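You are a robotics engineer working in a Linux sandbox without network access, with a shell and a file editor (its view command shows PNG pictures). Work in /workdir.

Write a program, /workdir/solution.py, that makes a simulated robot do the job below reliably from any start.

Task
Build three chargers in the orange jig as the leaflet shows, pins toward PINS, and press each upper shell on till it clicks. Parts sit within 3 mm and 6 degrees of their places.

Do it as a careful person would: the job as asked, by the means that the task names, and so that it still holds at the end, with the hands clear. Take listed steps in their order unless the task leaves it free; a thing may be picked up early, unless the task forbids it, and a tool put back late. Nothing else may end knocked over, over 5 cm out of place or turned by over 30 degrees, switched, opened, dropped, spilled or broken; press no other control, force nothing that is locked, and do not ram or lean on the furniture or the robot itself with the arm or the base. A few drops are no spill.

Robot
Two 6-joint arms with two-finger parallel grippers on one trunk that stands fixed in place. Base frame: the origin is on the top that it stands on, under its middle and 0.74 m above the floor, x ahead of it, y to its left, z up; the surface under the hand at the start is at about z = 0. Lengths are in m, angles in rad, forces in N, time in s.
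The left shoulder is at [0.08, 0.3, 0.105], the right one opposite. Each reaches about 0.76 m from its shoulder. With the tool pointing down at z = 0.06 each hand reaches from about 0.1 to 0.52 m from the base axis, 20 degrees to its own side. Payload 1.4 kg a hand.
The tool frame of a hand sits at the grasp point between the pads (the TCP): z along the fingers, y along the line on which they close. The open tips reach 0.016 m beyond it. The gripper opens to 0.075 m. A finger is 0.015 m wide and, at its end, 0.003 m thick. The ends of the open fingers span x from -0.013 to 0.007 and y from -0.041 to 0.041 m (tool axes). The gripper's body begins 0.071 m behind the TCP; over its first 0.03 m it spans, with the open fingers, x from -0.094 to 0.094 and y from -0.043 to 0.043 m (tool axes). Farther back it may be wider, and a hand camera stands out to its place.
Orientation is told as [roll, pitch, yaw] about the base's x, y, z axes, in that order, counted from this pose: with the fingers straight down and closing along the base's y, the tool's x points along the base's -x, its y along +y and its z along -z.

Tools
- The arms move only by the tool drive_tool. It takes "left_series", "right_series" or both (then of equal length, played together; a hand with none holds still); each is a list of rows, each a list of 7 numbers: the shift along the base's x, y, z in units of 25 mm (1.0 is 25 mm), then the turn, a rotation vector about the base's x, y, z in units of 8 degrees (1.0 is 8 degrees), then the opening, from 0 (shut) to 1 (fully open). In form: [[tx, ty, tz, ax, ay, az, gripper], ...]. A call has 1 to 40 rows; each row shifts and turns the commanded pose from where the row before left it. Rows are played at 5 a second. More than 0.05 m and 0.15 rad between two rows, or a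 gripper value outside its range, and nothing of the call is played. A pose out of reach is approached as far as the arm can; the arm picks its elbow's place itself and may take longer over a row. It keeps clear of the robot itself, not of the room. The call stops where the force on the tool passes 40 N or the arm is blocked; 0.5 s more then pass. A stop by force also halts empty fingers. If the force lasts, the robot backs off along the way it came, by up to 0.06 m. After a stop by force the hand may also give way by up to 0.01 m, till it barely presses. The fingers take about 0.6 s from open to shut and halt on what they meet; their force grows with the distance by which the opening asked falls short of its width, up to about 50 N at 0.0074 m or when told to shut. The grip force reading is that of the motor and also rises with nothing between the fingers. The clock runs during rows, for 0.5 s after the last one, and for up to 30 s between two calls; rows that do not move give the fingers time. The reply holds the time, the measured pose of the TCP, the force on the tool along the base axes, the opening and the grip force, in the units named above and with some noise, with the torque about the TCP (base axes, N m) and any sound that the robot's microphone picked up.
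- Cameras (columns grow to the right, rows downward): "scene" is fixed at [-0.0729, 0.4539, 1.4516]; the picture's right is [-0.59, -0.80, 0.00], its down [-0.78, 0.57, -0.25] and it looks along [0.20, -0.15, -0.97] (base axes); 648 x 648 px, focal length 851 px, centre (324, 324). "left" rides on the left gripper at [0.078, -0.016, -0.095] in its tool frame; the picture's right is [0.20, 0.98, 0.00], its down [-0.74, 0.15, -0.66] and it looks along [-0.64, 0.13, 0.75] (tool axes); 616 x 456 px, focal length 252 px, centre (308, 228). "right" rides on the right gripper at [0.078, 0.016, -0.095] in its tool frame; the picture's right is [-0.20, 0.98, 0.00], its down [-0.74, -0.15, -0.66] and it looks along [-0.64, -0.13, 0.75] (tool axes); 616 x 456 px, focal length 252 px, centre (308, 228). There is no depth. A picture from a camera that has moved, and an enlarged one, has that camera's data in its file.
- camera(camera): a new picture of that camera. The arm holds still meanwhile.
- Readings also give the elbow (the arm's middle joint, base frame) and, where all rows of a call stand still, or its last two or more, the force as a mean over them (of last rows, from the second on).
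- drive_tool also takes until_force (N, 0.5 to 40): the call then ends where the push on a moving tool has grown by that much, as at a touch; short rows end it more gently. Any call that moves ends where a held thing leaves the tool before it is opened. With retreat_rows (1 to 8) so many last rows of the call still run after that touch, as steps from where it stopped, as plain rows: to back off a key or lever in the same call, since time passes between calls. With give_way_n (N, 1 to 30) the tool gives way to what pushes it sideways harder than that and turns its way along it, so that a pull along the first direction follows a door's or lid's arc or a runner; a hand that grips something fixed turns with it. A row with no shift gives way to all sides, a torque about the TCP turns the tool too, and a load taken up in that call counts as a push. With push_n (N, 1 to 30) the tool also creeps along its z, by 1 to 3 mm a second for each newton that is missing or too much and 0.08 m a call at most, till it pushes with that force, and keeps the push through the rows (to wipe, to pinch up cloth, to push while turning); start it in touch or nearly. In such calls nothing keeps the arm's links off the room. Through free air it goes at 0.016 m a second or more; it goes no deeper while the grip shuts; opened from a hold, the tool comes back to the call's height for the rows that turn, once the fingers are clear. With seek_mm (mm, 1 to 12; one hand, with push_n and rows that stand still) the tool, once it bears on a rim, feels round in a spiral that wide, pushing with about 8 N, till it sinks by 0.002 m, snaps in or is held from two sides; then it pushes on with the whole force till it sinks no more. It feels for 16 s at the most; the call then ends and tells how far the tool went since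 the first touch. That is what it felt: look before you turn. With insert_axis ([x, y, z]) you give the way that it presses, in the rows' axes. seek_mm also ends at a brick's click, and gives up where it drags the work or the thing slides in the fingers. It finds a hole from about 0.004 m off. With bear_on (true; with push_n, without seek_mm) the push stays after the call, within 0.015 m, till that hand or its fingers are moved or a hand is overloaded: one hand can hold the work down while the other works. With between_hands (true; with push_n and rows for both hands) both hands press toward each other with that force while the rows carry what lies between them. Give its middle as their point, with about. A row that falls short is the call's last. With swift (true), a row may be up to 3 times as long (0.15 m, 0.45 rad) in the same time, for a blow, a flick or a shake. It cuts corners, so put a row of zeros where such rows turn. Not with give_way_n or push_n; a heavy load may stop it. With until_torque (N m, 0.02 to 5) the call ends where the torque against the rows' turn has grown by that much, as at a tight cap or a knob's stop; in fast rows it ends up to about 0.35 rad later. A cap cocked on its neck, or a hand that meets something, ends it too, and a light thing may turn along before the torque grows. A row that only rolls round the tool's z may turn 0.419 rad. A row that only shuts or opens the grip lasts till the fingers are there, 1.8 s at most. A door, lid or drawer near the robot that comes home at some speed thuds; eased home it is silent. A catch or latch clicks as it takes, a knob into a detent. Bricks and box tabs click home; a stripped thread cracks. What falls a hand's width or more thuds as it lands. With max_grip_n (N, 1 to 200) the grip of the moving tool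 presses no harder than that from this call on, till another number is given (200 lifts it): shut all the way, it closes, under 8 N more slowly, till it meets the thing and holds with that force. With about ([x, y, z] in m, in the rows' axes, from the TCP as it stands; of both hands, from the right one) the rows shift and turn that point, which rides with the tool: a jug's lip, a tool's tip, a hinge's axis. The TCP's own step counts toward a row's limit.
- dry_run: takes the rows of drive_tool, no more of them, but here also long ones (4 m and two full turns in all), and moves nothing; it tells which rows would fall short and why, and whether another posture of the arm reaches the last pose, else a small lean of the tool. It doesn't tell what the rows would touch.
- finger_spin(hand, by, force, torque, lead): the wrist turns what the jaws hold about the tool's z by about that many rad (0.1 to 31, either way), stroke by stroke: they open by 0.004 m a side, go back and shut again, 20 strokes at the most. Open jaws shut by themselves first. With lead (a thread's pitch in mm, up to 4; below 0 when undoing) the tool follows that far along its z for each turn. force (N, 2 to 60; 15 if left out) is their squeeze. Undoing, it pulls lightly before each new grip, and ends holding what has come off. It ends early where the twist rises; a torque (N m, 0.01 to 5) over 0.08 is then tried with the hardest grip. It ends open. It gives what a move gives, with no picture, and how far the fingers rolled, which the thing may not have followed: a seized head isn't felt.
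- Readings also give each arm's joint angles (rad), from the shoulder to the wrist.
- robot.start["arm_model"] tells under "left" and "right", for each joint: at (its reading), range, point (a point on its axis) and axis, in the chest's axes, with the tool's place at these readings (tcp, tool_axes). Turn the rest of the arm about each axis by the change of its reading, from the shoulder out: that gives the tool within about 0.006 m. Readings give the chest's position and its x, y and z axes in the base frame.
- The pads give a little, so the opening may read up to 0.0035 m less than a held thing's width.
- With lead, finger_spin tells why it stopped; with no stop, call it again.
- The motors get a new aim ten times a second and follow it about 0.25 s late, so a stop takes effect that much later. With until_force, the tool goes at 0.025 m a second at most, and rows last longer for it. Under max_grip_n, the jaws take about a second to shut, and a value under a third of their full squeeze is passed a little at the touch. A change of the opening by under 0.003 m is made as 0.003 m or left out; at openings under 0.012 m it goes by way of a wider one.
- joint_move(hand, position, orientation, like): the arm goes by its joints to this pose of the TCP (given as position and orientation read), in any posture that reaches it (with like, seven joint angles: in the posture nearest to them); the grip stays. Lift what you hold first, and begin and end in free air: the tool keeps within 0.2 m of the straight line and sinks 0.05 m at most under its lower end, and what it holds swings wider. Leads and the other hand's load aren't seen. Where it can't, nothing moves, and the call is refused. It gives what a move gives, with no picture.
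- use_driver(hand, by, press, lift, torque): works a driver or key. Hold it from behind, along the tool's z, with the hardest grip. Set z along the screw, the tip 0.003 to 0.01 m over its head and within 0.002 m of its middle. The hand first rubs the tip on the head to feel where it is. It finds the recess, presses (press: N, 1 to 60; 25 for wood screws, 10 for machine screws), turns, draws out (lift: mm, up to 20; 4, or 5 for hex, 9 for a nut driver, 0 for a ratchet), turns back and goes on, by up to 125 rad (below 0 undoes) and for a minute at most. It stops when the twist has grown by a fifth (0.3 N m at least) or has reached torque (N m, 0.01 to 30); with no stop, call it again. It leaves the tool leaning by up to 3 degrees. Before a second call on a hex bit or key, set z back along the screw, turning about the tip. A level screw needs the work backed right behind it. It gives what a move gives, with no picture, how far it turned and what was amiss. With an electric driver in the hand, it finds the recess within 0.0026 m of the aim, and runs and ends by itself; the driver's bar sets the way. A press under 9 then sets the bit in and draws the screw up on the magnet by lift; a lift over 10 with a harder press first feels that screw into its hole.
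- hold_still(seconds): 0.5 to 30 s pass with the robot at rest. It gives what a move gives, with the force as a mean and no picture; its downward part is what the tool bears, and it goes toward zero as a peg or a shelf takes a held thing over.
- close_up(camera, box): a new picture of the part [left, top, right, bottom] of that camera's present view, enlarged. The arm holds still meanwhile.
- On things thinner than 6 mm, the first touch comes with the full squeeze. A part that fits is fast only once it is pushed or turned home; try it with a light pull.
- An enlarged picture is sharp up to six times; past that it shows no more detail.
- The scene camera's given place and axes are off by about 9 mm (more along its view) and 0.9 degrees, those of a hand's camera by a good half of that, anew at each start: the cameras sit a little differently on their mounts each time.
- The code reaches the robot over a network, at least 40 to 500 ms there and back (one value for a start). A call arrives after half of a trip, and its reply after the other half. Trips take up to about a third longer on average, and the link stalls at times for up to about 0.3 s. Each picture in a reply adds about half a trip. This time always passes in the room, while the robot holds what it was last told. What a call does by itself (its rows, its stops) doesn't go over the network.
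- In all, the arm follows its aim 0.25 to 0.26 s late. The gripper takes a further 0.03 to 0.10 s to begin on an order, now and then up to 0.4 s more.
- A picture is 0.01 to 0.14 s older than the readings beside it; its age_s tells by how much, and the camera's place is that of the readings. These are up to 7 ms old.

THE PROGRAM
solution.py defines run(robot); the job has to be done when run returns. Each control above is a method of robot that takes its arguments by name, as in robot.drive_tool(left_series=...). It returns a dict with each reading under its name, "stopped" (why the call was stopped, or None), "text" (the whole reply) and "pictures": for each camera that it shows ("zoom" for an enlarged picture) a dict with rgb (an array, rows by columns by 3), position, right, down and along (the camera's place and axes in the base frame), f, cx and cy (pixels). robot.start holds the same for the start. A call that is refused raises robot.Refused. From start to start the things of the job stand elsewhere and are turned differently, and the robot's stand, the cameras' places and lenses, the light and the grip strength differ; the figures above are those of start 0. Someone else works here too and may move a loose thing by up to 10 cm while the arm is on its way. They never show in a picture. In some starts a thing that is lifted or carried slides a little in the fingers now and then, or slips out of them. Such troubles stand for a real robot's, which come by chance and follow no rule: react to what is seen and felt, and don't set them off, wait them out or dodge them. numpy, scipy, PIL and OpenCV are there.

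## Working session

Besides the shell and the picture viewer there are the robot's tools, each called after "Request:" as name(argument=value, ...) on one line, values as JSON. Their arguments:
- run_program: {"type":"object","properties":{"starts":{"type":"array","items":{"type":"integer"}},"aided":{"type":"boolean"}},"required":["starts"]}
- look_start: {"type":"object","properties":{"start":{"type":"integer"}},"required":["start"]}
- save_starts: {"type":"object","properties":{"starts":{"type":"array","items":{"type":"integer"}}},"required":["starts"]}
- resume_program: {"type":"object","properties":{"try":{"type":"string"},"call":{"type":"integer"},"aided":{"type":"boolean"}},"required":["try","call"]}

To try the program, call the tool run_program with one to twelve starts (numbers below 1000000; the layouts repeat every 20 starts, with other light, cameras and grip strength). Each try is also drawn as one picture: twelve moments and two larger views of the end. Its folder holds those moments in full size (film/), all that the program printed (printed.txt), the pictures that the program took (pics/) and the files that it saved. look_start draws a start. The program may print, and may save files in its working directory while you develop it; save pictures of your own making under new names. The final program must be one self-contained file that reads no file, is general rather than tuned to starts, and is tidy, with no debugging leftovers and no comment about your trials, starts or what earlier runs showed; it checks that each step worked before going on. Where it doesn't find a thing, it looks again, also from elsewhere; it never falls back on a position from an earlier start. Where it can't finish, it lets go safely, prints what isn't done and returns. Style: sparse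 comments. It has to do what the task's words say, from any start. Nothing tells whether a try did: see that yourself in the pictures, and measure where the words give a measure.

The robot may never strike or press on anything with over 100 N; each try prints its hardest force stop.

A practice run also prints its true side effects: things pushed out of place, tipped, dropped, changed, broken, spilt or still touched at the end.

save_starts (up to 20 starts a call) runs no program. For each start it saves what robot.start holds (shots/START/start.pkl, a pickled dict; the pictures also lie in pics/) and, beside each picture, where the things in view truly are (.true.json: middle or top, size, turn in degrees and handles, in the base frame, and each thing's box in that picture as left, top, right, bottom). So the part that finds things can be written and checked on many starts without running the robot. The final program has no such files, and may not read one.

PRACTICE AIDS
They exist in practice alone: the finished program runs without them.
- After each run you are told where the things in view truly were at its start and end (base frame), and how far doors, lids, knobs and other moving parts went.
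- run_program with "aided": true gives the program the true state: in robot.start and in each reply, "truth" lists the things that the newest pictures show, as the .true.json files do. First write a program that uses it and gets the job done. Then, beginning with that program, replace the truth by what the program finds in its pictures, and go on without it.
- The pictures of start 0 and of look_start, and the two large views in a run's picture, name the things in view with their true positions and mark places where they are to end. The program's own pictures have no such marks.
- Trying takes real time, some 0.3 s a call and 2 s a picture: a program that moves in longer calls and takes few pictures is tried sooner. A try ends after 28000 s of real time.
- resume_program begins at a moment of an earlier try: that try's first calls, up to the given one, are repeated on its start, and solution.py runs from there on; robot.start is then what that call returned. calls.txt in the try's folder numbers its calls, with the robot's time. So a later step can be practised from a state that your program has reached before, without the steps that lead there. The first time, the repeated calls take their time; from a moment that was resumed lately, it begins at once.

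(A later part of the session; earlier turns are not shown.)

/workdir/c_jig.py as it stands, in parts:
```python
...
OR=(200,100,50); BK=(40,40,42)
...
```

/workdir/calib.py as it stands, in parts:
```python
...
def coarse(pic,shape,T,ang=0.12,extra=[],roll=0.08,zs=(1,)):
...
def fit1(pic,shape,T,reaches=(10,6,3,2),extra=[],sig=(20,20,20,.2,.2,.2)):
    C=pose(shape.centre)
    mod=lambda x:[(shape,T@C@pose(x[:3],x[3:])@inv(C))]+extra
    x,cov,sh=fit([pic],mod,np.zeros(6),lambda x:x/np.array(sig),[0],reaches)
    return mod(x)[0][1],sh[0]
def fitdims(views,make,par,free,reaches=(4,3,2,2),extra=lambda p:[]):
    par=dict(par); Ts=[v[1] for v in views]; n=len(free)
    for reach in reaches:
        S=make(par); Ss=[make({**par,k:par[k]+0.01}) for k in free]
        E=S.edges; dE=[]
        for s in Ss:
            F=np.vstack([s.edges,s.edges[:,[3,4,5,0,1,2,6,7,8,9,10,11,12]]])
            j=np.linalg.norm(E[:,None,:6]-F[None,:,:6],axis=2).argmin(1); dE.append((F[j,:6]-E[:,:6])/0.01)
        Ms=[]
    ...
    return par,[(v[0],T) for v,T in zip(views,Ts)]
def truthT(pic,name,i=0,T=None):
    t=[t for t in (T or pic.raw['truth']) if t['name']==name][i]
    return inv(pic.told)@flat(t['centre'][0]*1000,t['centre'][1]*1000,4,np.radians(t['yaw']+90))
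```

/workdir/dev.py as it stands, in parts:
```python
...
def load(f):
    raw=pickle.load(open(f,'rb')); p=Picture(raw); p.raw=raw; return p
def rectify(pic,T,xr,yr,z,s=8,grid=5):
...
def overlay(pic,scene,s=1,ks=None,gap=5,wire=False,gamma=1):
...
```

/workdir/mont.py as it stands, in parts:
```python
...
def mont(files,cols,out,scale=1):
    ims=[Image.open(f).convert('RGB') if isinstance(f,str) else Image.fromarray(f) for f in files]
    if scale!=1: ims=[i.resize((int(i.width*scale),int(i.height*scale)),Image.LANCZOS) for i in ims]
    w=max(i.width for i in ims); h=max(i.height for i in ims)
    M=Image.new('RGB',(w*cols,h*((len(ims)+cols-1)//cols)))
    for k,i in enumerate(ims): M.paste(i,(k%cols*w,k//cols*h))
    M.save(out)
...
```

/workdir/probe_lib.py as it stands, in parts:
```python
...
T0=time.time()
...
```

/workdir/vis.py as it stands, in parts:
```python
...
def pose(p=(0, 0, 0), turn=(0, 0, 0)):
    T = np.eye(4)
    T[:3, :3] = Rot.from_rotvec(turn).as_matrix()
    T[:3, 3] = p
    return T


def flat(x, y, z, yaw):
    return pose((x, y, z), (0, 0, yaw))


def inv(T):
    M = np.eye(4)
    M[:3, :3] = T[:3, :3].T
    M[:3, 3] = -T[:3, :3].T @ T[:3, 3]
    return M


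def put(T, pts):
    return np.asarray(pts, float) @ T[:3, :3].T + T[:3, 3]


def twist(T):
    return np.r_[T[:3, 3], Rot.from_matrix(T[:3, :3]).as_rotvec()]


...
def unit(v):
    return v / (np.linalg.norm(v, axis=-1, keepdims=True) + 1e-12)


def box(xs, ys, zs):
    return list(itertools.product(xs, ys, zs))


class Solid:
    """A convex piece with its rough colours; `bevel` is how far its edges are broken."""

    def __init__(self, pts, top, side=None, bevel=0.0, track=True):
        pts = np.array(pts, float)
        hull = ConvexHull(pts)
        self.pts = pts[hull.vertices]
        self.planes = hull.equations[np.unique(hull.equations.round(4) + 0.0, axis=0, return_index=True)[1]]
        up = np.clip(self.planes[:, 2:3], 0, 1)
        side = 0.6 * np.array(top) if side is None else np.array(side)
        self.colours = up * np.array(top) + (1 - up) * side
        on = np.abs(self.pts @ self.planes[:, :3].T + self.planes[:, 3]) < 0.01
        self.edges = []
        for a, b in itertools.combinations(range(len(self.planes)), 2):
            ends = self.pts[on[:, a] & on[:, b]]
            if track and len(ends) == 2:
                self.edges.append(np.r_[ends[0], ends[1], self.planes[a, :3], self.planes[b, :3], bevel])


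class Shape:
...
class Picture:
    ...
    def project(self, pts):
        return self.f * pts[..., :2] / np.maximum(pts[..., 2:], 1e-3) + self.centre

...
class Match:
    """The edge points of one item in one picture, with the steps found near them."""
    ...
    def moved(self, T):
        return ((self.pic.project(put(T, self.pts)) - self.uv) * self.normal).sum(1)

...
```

View /workdir/tmp/a.png

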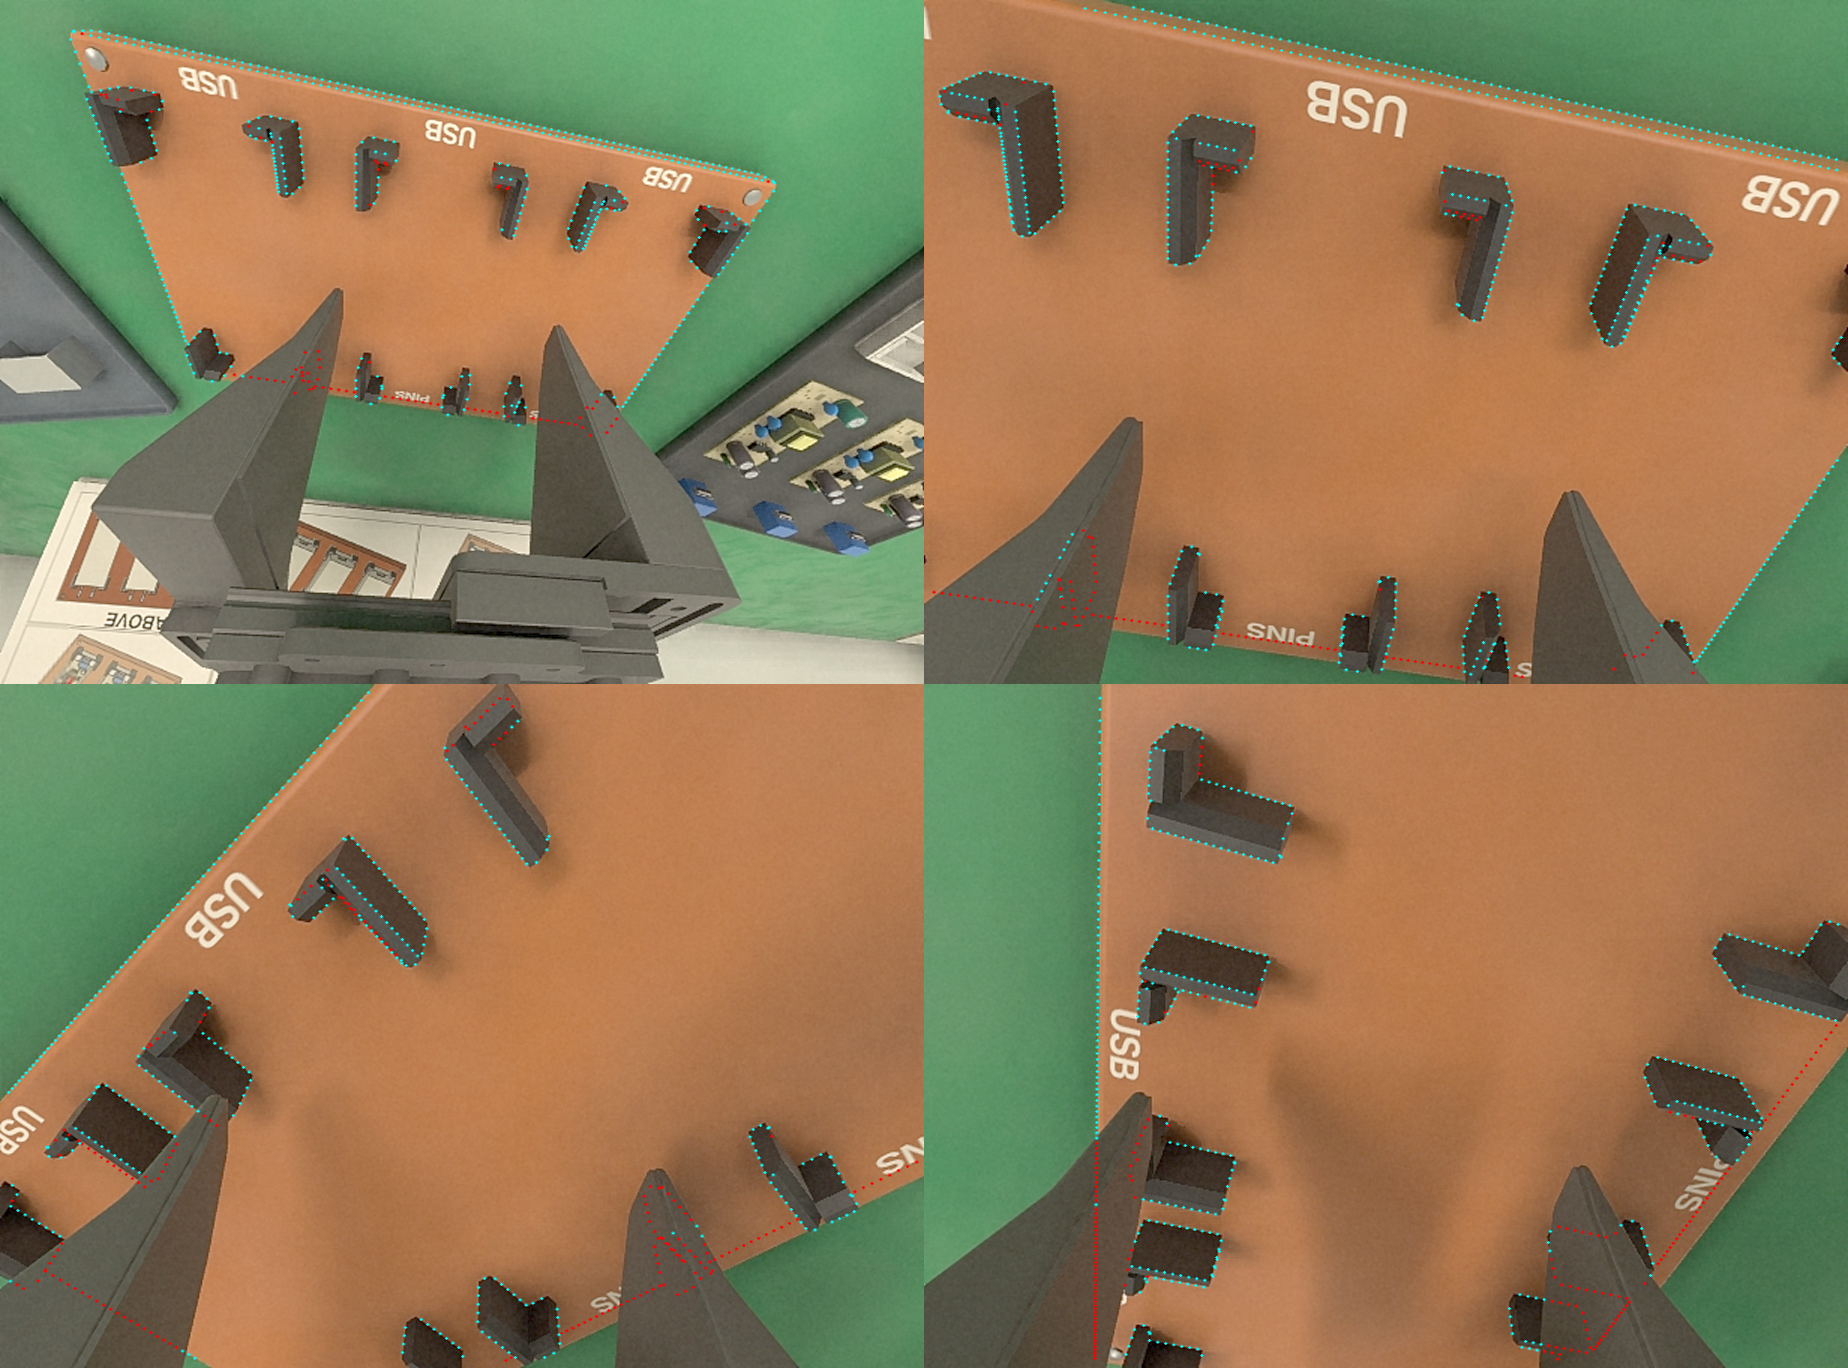

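```bash
cd /workdir; cat > c_jig2.py <<'EOF'
from c_jig import *
import c_jig
def make(p):
    S=c_jig.make(p).solids
    S[0]=Solid(box((-p['PX'],p['PX2']),(-p['PY'],p['PY']),(-p['PZ'],0)),OR,OR,bevel=1.0)
    return Shape(S)
par,Ts=pickle.load(open('tmp/jig.pkl','rb'))
par={k:v*78/77 for k,v in par.items()}; par['PX2']=77
views=[]
for f,T in zip(['scene_jig','jig_0_full','jig_1_full','jig_2_full','jig_0_z','jig_1_z','jig_2_z'],Ts):
    T=T.copy(); T[:3,3]*=78/77; views.append((load(f'runs/005_start9/{f}.pkl'),T))
S=make(par)
J=flat(305,62,10,0.0)
for k in range(7):
    p=load(f'runs/007_start10/jg_{k}_full.pkl'); best=None
    for dy in ((-.15,0,.15) if k==0 else (0,)):
        T,s=coarse(p,S,inv(p.told)@J@flat(0,0,0,dy),ang=.2 if k==0 else .1,zs=(.94,1,1.06)); T,sh=fit1(p,S,T)
        if best is None or sh[0]>best[0][0]: best=(sh,T)
    sh,T=best
    if k==0: J=p.told@T
    print(k,sh,twist(p.told@T))
    if sh[0]>.5: views+= [(p,T),(load(f'runs/007_start10/jg_{k}_a.pkl'),T)]
par,views=fitdims(views,make,par,[k for k in par if k not in('pitch',)],reaches=(6,4,3,2,2))
par,views=fitdims(views[:7],make,par,[k for k in par if k not in('pitch',)],reaches=(3,2,2))
EOF
python3 c_jig2.py
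cat > c_lo.py <<'EOF'
from calib import *
W=(215,215,210)
def make(p):
    L,Wd,H=p['L'],p['W'],p['H']; b=0.3
    return Shape([Solid(box((-L,L),(-Wd,Wd),(0,H)),W,bevel=b)])
par=dict(L=55.5,W=23,H=10); S=make(par); views=[]
for f in ['005_start9/lower_0','005_start9/lower_1','005_start9/lower_2','006_start9/lousb_0','006_start9/lousb_1','006_start9/lousb_2','007_start10/lopin_0','007_start10/lopin_1','007_start10/lopin_2']:
    p=load(f'runs/{f}_full.pkl'); T0=inv(p.told)@(flat(247,296,4,np.radians(-12)) if 'start9' in f else flat(225,288,4,np.radians(-5)))
    three=Shape([Solid(s.pts+[0,76*i,0],W,bevel=.3) for s in S.solids for i in range(3)])
    T,s=coarse(p,three,T0,zs=(.94,1,1.06)); T,sh=fit1(p,three,T); print(f,sh,twist(inv(T0)@T))
    views+=[(p,T),(load(f'runs/{f}_z.pkl'),T)]
def make3(p): return Shape([Solid(s.pts+[0,76*i,0],W,bevel=.3) for s in make(p).solids for i in range(3)])
par,views=fitdims(views,make3,par,['L','W','H'],reaches=(6,4,3,2))
pickle.dump((par,views),open('tmp/lo.pkl','wb'))
mont([rectify(*views[i],xr,(-27,27),10,s=16,grid=2) for i,xr in [(9,(-58,-30)),(11,(-58,-30)),(15,(30,58)),(17,(30,58))]],4,'tmp/a.png')
EOF
python3 c_lo.py
```

```text
0 (0.9033682367035418, 254) [307.839  31.622  11.522  -0.054  -0.02    0.026]
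1 (0.9842118602563772, 203) [310.665  34.053   9.757  -0.056  -0.019   0.029]
2 (0.932887342674932, 198) [295.003  31.084   9.389  -0.066   0.004   0.024]
3 (0.8205105762825068, 292) [309.73   37.654  13.708  -0.055  -0.015   0.03 ]
4 (0.9054732596895166, 186) [311.174  37.221  10.439  -0.049  -0.028   0.028]
5 (0.642717266168515, 332) [297.689  38.201  12.535  -0.06    0.005   0.026]
6 (0.4427068615367992, 182) [311.091  40.793  18.689  -0.007  -0.046   0.06 ]
PX=71.98(0.03) PY=117.89(0.03) PZ=11.96(0.14) t=4.04(0.02) h=15.79(0.03) cw=1.68(0.03) ch=3.01(0.06) iy=23.47(0.01) ix=56.01(0.02) sx0=40.03(0.02) sx1=60.02(0.03) ey0=16.51(0.02) ey1=23.55(0.06) PX2=77.78(0.04)
rms/share 0.26/0.95 0.27/0.85 0.34/0.87 0.29/0.79 0.30/0.81 0.33/0.71 0.29/0.76 0.46/0.88 0.27/0.86 0.34/0.97 0.23/0.97 0.36/0.93 0.22/0.93 0.34/0.83 0.27/0.88 0.24/0.93 0.20/0.88 0.48/0.61 0.25/0.86
PX=72.01(0.04) PY=117.83(0.04) PZ=11.60(0.27) t=4.10(0.02) h=15.84(0.04) cw=1.47(0.03) ch=3.11(0.09) iy=23.43(0.02) ix=55.99(0.03) sx0=40.02(0.03) sx1=60.05(0.04) ey0=16.47(0.02) ey1=23.53(0.07) PX2=77.78(0.07)
rms/share 0.28/0.95 0.28/0.85 0.33/0.87 0.32/0.77 0.29/0.84 0.35/0.71 0.34/0.74
005_start9/lower_0 (0.8317080218605257, 313) [-11.475   0.658   2.669   0.046   0.022   0.024]
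005_start9/lower_1 (0.810029978666079, 259) [4.846 6.317 2.133 0.04  0.022 0.026]
005_start9/lower_2 (0.9922178988326849, 257) [-0.113 -0.446  4.537  0.037  0.005  0.023]
006_start9/lousb_0 (0.9201520912547528, 263) [4.194 2.131 3.442 0.04  0.014 0.021]
006_start9/lousb_1 (0.832582348480655, 326) [-8.998  0.311  3.484  0.041  0.014  0.023]
006_start9/lousb_2 (0.8722967970092986, 256) [ 1.08  10.852  0.901  0.038  0.035  0.026]
007_start10/lopin_0 (1.0, 321) [  6.725 -10.89   -5.549  -0.035  -0.039   0.027]
007_start10/lopin_1 (1.0, 251) [  6.759 -11.877  -7.987  -0.037  -0.03    0.028]
007_start10/lopin_2 (0.8825188995827291, 307) [11.913  0.212 -4.28  -0.012 -0.034  0.036]
L=55.64(0.04) W=23.13(0.01) H=9.63(0.03)
rms/share 0.37/0.82 0.45/0.74 0.18/0.81 0.18/0.89 0.13/0.99 0.19/0.98 0.16/0.92 0.20/0.97 0.16/0.83 0.28/0.82 0.17/0.88 0.22/1.00 0.26/1.00 0.16/0.99 0.21/1.00 0.11/1.00 0.31/0.89 0.15/1.00
```

View /workdir/tmp/a.png

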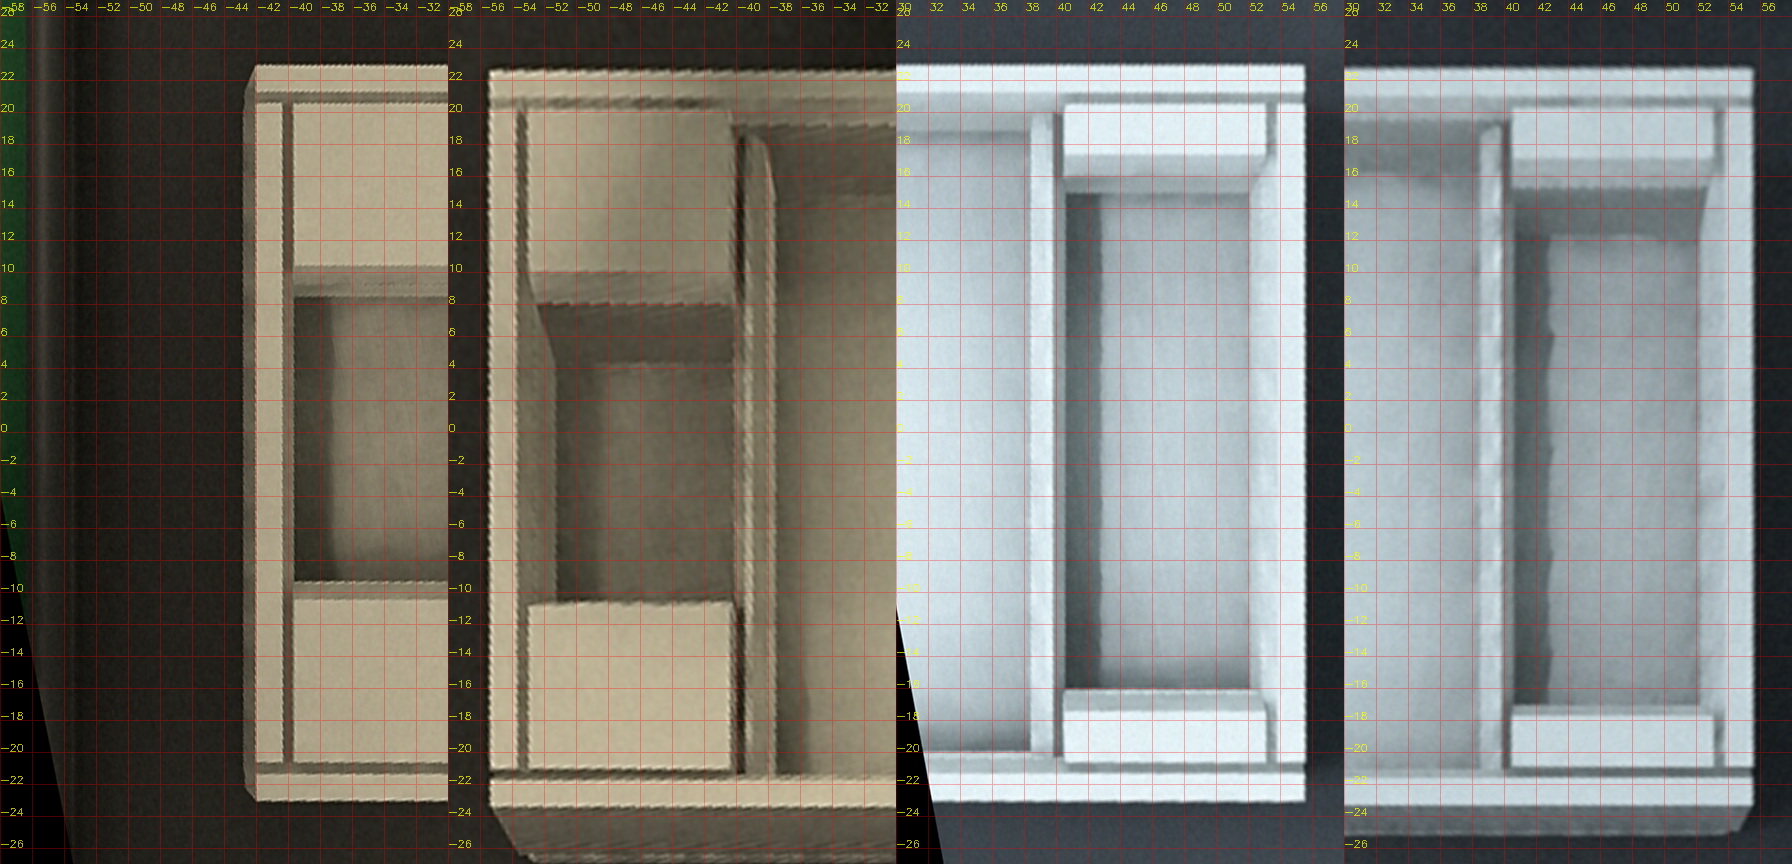

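```bash
cd /workdir; cat > c_small.py <<'EOF'
from calib import *
TRAY=Shape([Solid(box((-300,300),(-300,300),(-4,0)),(45,45,50),track=False)])
TRAY2=Shape([Solid(box((-300,300),(-300,300),(-4,0)),(55,62,80),track=False)])
def rod(c,r,x0,x1,n=12):
    return [(x,c[0]+r*np.cos(a),c[1]+r*np.sin(a)) for x in (x0,x1) for a in (np.arange(n)+.5)*2*np.pi/n]
def port(p):
    return Shape([Solid(box((-p['X'],p['X']),(-p['Y'],p['Y']),(0,p['H'])),(55,105,185),(28,58,120),bevel=.5),
      Solid(box((-p['X']-p['ux'],-p['X']),(-p['uy'],p['uy']),(p['uz0'],p['uz1'])),(110,115,130),(25,25,25))])
def pin(p):
    return Shape([Solid(box((-p['X'],p['X']),(-p['Y'],p['Y']),(0,p['H'])),(125,125,132),(75,75,80),bevel=.5)]+
      [Solid(box((p['gx0'],p['gx1']),(s*p['gy0'],s*p['gy1']),(p['H'],p['H']+.2)),(120,85,20),(120,85,20)) for s in(-1,1)]+
      [Solid(rod((s*p['py'],p['pz']),p['pr'],p['X'],p['px']),(130,130,130),(115,115,115)) for s in(-1,1)])
def heat(p):
    return Shape([Solid(box((-p['X'],p['X']),(-p['Y'],p['Y']),(p['H']-1,p['H'])),(160,160,160),(200,200,200),bevel=.1)]+
      [Solid(box((-p['X'],p['X']),(s*(p['Y']-1),s*p['Y']),(0,p['H']-1)),(60,66,80),(50,58,72)) for s in(-1,1)])
def upper(p):
    return Shape([Solid(box((-p['X'],p['X']),(-p['Y'],p['Y']),(0,p['H'])),(215,215,210),(125,125,122),bevel=.3),
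      Solid([(x,y,z) for x,y in [(p['t0'],0),(p['t1'],p['ty']),(p['t1'],-p['ty'])] for z in(p['H'],p['H']+.05)],(50,95,195),(50,95,195))])
def board(p):
    return Shape([Solid(box((-p['X'],p['X']),(-p['Y'],p['Y']),(0,p['t'])),(205,185,115),(90,85,50)),
      Solid(box((p['a0'],p['a1']),(p['b0'],p['b1']),(p['t'],p['h'])),(45,43,38),(95,90,40)),
      Solid(box((p['c0'],p['c1']),(p['d0'],p['d1']),(p['h'],p['h2'])),(240,230,100),(200,190,80))])
PAR=dict(port=dict(X=6,Y=9,H=20,ux=2,uy=7,uz0=8,uz1=15),pin=dict(X=6,Y=16,H=20,gx0=-4,gx1=2,gy0=7.5,gy1=11.5,py=9.5,pz=11,pr=2,px=24.5),heat=dict(X=12,Y=20,H=17),
 upper=dict(X=55.5,Y=23,H=17,t0=-40,t1=-26,ty=8),board=dict(X=38,Y=20,t=1.6,a0=-14,a1=4,b0=-11,b1=7,h=15,h2=15.3,c0=-10,c1=1,d0=-7,d1=3))
if __name__=='__main__':
  out=[]; res={}
  for nm,full,mk,off,fix in [('port','port block',port,1,'Y'),('pin','pin block',pin,-9.5,'Y'),('heat','heat shield',heat,0,'Y'),('upper','upper shell',upper,0,'Y')]:
    par=PAR[nm]; S=mk(par); views=[]
    TT=load('runs/005_start9/lower_0_full.pkl').raw['truth']
    import json; TT=json.load(open('shots/9/pics/000_scene.true.json'))['things']
    for k in range(3):
        p=load(f'runs/005_start9/{nm}_{k}_z.pkl'); T0=truthT(p,full,0,TT)@pose((off,0,0))
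        T,s=coarse(p,S,T0,ang=.12,zs=(.95,1,1.05),extra=[(TRAY if nm=='port' else TRAY2,T0)]); T,sh=fit1(p,S,T,reaches=(24,14,8,4,3),extra=[(TRAY if nm=='port' else TRAY2,T)],sig=(20,20,20,.05,.05,.05)); views.append((p,T)); p.T=T
    ex=lambda p:[(TRAY if nm=='port' else TRAY2,p.T)]
    par,views=fitdims(views,mk,par,[k for k in par if k not in fix.split()],reaches=(20,12,8,4,3,2),extra=ex)
    res[nm]=(par,views); out+=[overlay(p,[(mk(par),T)]+ex(p),ks=[0],gamma=.7) for p,T in views]
  pickle.dump(res,open('tmp/small.pkl','wb'))
  mont(out,3,'tmp/a.png',.9)
EOF
python3 c_small.py
```

```text
X=5.86(0.01) H=18.49(0.07) ux=2.48(0.02) uy=6.91(0.01) uz0=7.03(0.06) uz1=12.42(0.07)
rms/share 0.29/1.00 0.60/0.75 0.54/0.79
X=5.79(0.02) H=20.66(4.47) gx0=-4.00(0.02) gx1=2.07(0.02) gy0=7.42(0.01) gy1=11.54(0.01) py=9.45(0.01) pz=12.88(4.48) pr=1.63(0.01) px=24.19(0.14)
rms/share 0.51/0.75 0.41/0.75 0.41/0.77
X=11.93(0.04) H=17.26(5.00)
rms/share 0.56/0.78 0.56/0.72 0.42/0.69
X=55.36(0.11) H=16.70(0.19) t0=-43.02(0.13) t1=-32.31(0.11) ty=8.91(0.07)
rms/share 0.26/0.99 0.36/0.57 0.31/0.97
```

View /workdir/tmp/a.png

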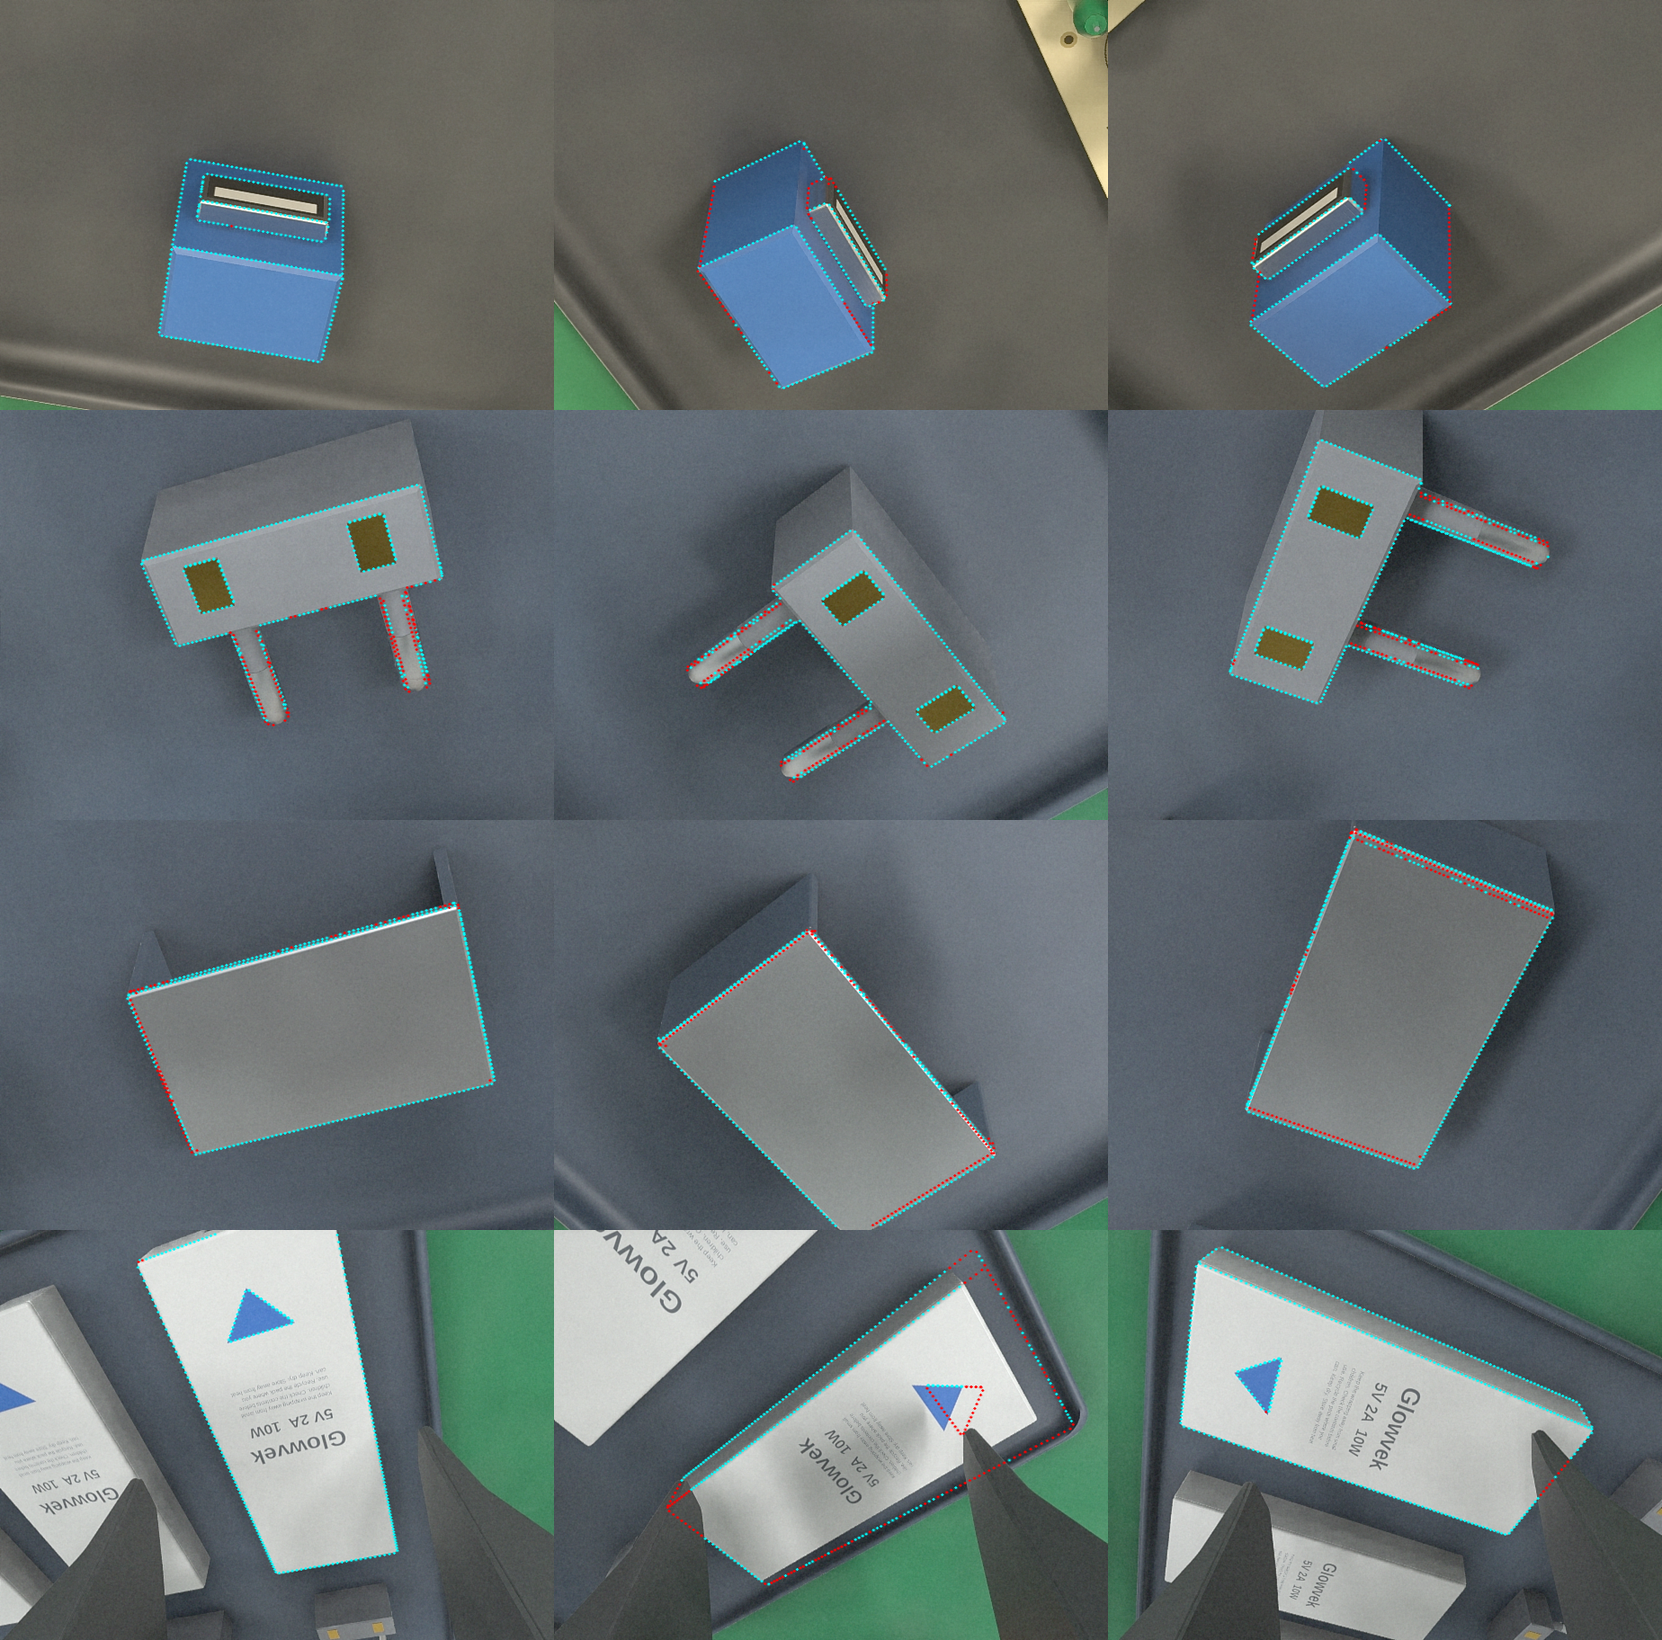

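```bash
cd /workdir; python3 - <<'EOF'
s=open('vis.py').read()
s=s.replace('''    """A convex piece with its rough colours; `bevel` is how far its edges are broken."""

    def __init__(self, pts, top, side=None, bevel=0.0, track=True):''','''    """A convex piece with its rough colours; `bevel` is how far its top and bottom edges are broken."""

    def __init__(self, pts, top, side=None, bevel=(0, 0), track=True):''')
s=s.replace('''                self.edges.append(np.r_[ends[0], ends[1], self.planes[a, :3], self.planes[b, :3], bevel])''','''                lean = self.planes[a, 2] + self.planes[b, 2]
                broken = bevel[0] if lean > 0.9 else bevel[1] if lean < -0.9 else 0
                self.edges.append(np.r_[ends[0], ends[1], self.planes[a, :3], self.planes[b, :3], broken])''')
open('vis.py','w').write(s)
s=open('calib.py').read()
s=s[:s.index('def fitdims')]+'''def fitdims(views,make,par,free,reaches=(4,3,2,2),extra=lambda p:[],perpic=False,group=None,psig=None):
    par=dict(par); Ts=[v[1] for v in views]; n=len(free)
    group=group or list(range(len(views))); G=max(group)+1
    for reach in reaches:
        def build(pic):
            mk=(lambda p:make(p,pic)) if perpic else make
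            S=mk(par); E=S.edges; dE=[]
            for k in free:
                s=mk({**par,k:par[k]+0.01})
                F=np.vstack([s.edges,s.edges[:,[3,4,5,0,1,2,6,7,8,9,10,11,12]]])
                j=np.linalg.norm(E[:,None,:6]-F[None,:,:6],axis=2).argmin(1); d=(F[j,:6]-E[:,:6])/0.01; d[np.abs(d).max(1)>20]=0; dE.append(d)
            return S,E,dE
        B=None; Ms=[]
        for (pic,_),T,i in zip(views,Ts,group):
            if B is None or perpic: B=build(pic)
            S,E,dE=B
            m=Match(pic,[(S,T)]+extra(pic),0,reach,5)
            a,b=E[:,:3],E[:,3:6]; d=b-a
            t=np.clip(((m.pts[:,None]-a)*d).sum(2)/(d*d).sum(1),0,1); dist=np.linalg.norm(a+t[...,None]*d-m.pts[:,None],axis=2)
            tan=pic.project(put(T,b))-pic.project(put(T,a)); dist+=5*np.abs(m.normal@unit(tan).T)
            e=dist.argmin(1); t=t[np.arange(len(e)),e][:,None]
            J=np.zeros((len(e),n+6*G))
            for k in range(n):
                dp=dE[k][e,:3]*(1-t)+dE[k][e,3:]*t
                J[:,k]=((pic.project(put(T,m.pts+dp*1e-3))-m.uv)*m.normal).sum(1)/1e-3
            for k in range(6):
                x=np.zeros(6); x[k]=1e-5; J[:,n+6*i+k]=m.moved(T@pose(x[:3],x[3:]))/1e-5
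            Ms.append((m,J))
        x=np.zeros(n+6*G)
        for blur in np.geomspace(.6*reach,max(.6,.15*reach),8):
            H=np.diag(np.r_[np.full(n,1e-1),np.tile(1/np.array(psig or [5,5,5,.1,.1,.1])**2,G)]); g=np.zeros(len(x)); rs=[]
            for m,J in Ms:
                miss=m.at-(J@x)[:,None]; like=m.quality*np.exp(-.5*(miss/blur)**2); tot=like.sum(1)
                r=(like*miss).sum(1)/(tot+1e-9); w=m.worth*tot/(tot+.15)/blur**2
                H+=J.T@(J*w[:,None]); g+=J.T@(w*r); rs.append((np.sqrt((w*r*r).sum()/w.sum()),(tot>.2).mean()))
            x+=np.linalg.solve(H,g)
        for k,f in enumerate(free): par[f]+=x[k]
        Ts=[T@pose(x[n+6*i:n+6*i+3],x[n+6*i+3:n+6*i+6]) for i,T in zip(group,Ts)]
    sd=np.sqrt(np.diag(np.linalg.inv(H)))
    print(' '.join(f'{f}={par[f]:.2f}({sd[k]:.2f})' for k,f in enumerate(free))); print('rms/share',' '.join(f'{a:.2f}/{b:.2f}' for a,b in rs))
    return par,[(v[0],T) for v,T in zip(views,Ts)]
'''+s[s.index('def truthT'):]
open('calib.py','w').write(s)
import re
s=open('c_small.py').read()
s=s.replace("(28,58,120),bevel=.5)","(28,58,120),bevel=(.5,p['bb']))").replace("(75,75,80),bevel=.5)","(85,75,65),bevel=(.5,p['bb']))").replace("bevel=.3)","bevel=(.3,0))")
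s=re.sub(r"def heat\(p\):.*?def upper","def heat(p):\n    return Shape([Solid(box((-p['X'],p['X']),(-p['Y'],p['Y']),(0,p['H'])),(160,160,160),(55,62,80),bevel=(p['b'],0))])\ndef upper",s,flags=re.S)
s=s[:s.index("if __name__")]
open('c_small.py','w').write(s)
EOF
cat > c2.py <<'EOF'
from c_small import *
res=pickle.load(open('tmp/small.pkl','rb'))
for nm,mk,free,vs in [('port',port,'X H ux uy uz0 uz1',[dict(bb=0),dict(bb=1)]),('pin',pin,'X H gx0 gx1 gy0 gy1 pz',[dict(bb=0,H=20,pz=12),dict(bb=1,H=20,pz=12)]),('heat',heat,'X',[dict(b=0.,H=17),dict(b=.3,H=17),dict(b=.5,H=17)])]:
    par,views=res[nm]
    for v in vs:
        vw=[(p,T@pose((0,0,par['H']-v.get('H',par['H'])))) for p,T in views]
        ex=lambda p:[(TRAY if nm=='port' else TRAY2,p.T@pose((0,0,-2)))]
        print(nm,v); fitdims(vw,mk,{**par,**v},free.split(),reaches=(10,8,4,3,2),extra=ex)
# board
PCB=Shape([Solid(box((-38,38),(-20+76*i,20+76*i),(0,1.6)),(205,185,115),(90,85,50)) for i in range(2)])
views=[]
for f in ['005_start9/charger_0','005_start9/charger_1','005_start9/charger_2','007_start10/bo_0','007_start10/bo_1','007_start10/bo_2']:
    p=load(f'runs/{f}_full.pkl'); T0=inv(p.told)@(flat(362,271,4,np.radians(-12)) if 'start9' in f else flat(343,278,4,np.radians(-5)))
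    T,s=coarse(p,PCB,T0,zs=(.9,.93,.96,1,1.03,1.06),extra=[(TRAY,T0)]); T,sh=fit1(p,PCB,T,extra=[(TRAY,T)]); z=load(f'runs/{f}_z.pkl'); T,sh2=fit1(z,PCB,T,(4,2),extra=[(TRAY,T)]); print(f,sh,sh2,twist(inv(T0)@T))
    views.append((z,T))
pickle.dump(views,open('tmp/bo.pkl','wb'))
mont([rectify(*views[i],(-42,42),(-24,24),z,s=11,grid=4) for i,z in [(4,1.6),(3,1.6),(4,16),(3,16),(2,16),(5,16)]],2,'tmp/a.png')
EOF
python3 c2.py
```

```text
port {'bb': 0}
X=5.82(0.01) H=18.64(0.07) ux=2.52(0.02) uy=6.94(0.01) uz0=6.83(0.06) uz1=12.40(0.07)
rms/share 0.25/1.00 0.48/0.92 0.36/0.93
port {'bb': 1}
X=5.82(0.01) H=19.66(0.07) ux=2.52(0.02) uy=6.94(0.01) uz0=7.84(0.06) uz1=13.41(0.07)
rms/share 0.25/1.00 0.49/0.92 0.36/0.93
pin {'bb': 0, 'H': 20, 'pz': 12}
X=5.80(0.01) H=18.52(0.09) gx0=-4.01(0.01) gx1=2.07(0.01) gy0=7.43(0.01) gy1=11.54(0.01) pz=10.66(0.07)
rms/share 0.48/0.78 0.39/0.81 0.41/0.78
pin {'bb': 1, 'H': 20, 'pz': 12}
X=5.80(0.01) H=19.54(0.09) gx0=-4.01(0.01) gx1=2.07(0.01) gy0=7.43(0.01) gy1=11.54(0.01) pz=11.68(0.07)
rms/share 0.48/0.78 0.39/0.81 0.41/0.78
heat {'b': 0.0, 'H': 17}
X=11.95(0.05)
rms/share 0.19/0.99 0.21/0.98 0.34/0.97
heat {'b': 0.3, 'H': 17}
X=11.95(0.05)
rms/share 0.20/0.99 0.21/0.99 0.34/0.97
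heat {'b': 0.5, 'H': 17}
X=11.95(0.05)
rms/share 0.20/0.99 0.21/0.99 0.34/0.98
005_start9/charger_0 (0.904225673774021, 142) (0.6411074180579098, 293) [5.482 1.39  2.903 0.041 0.007 0.027]
005_start9/charger_1 (0.607307770299564, 27) (0.46136041340655926, 319) [ 6.619 15.327 -8.456  0.071  0.017  0.029]
005_start9/charger_2 (0.980819757779755, 125) (0.732110476748371, 271) [ 1.079 -2.089  4.28   0.038  0.005  0.021]
007_start10/bo_0 (0.9606299212598425, 127) (0.6942555069685323, 290) [10.103  2.002 -1.476 -0.015 -0.035  0.029]
007_start10/bo_1 (0.0, 0) (0.0, 0) [  5.532 -10.686   0.403  -0.077  -0.039   0.019]
007_start10/bo_2 (1.0, 47) (0.7222281015120373, 219) [-4.005 -8.92  -3.671 -0.044 -0.021  0.029]
```

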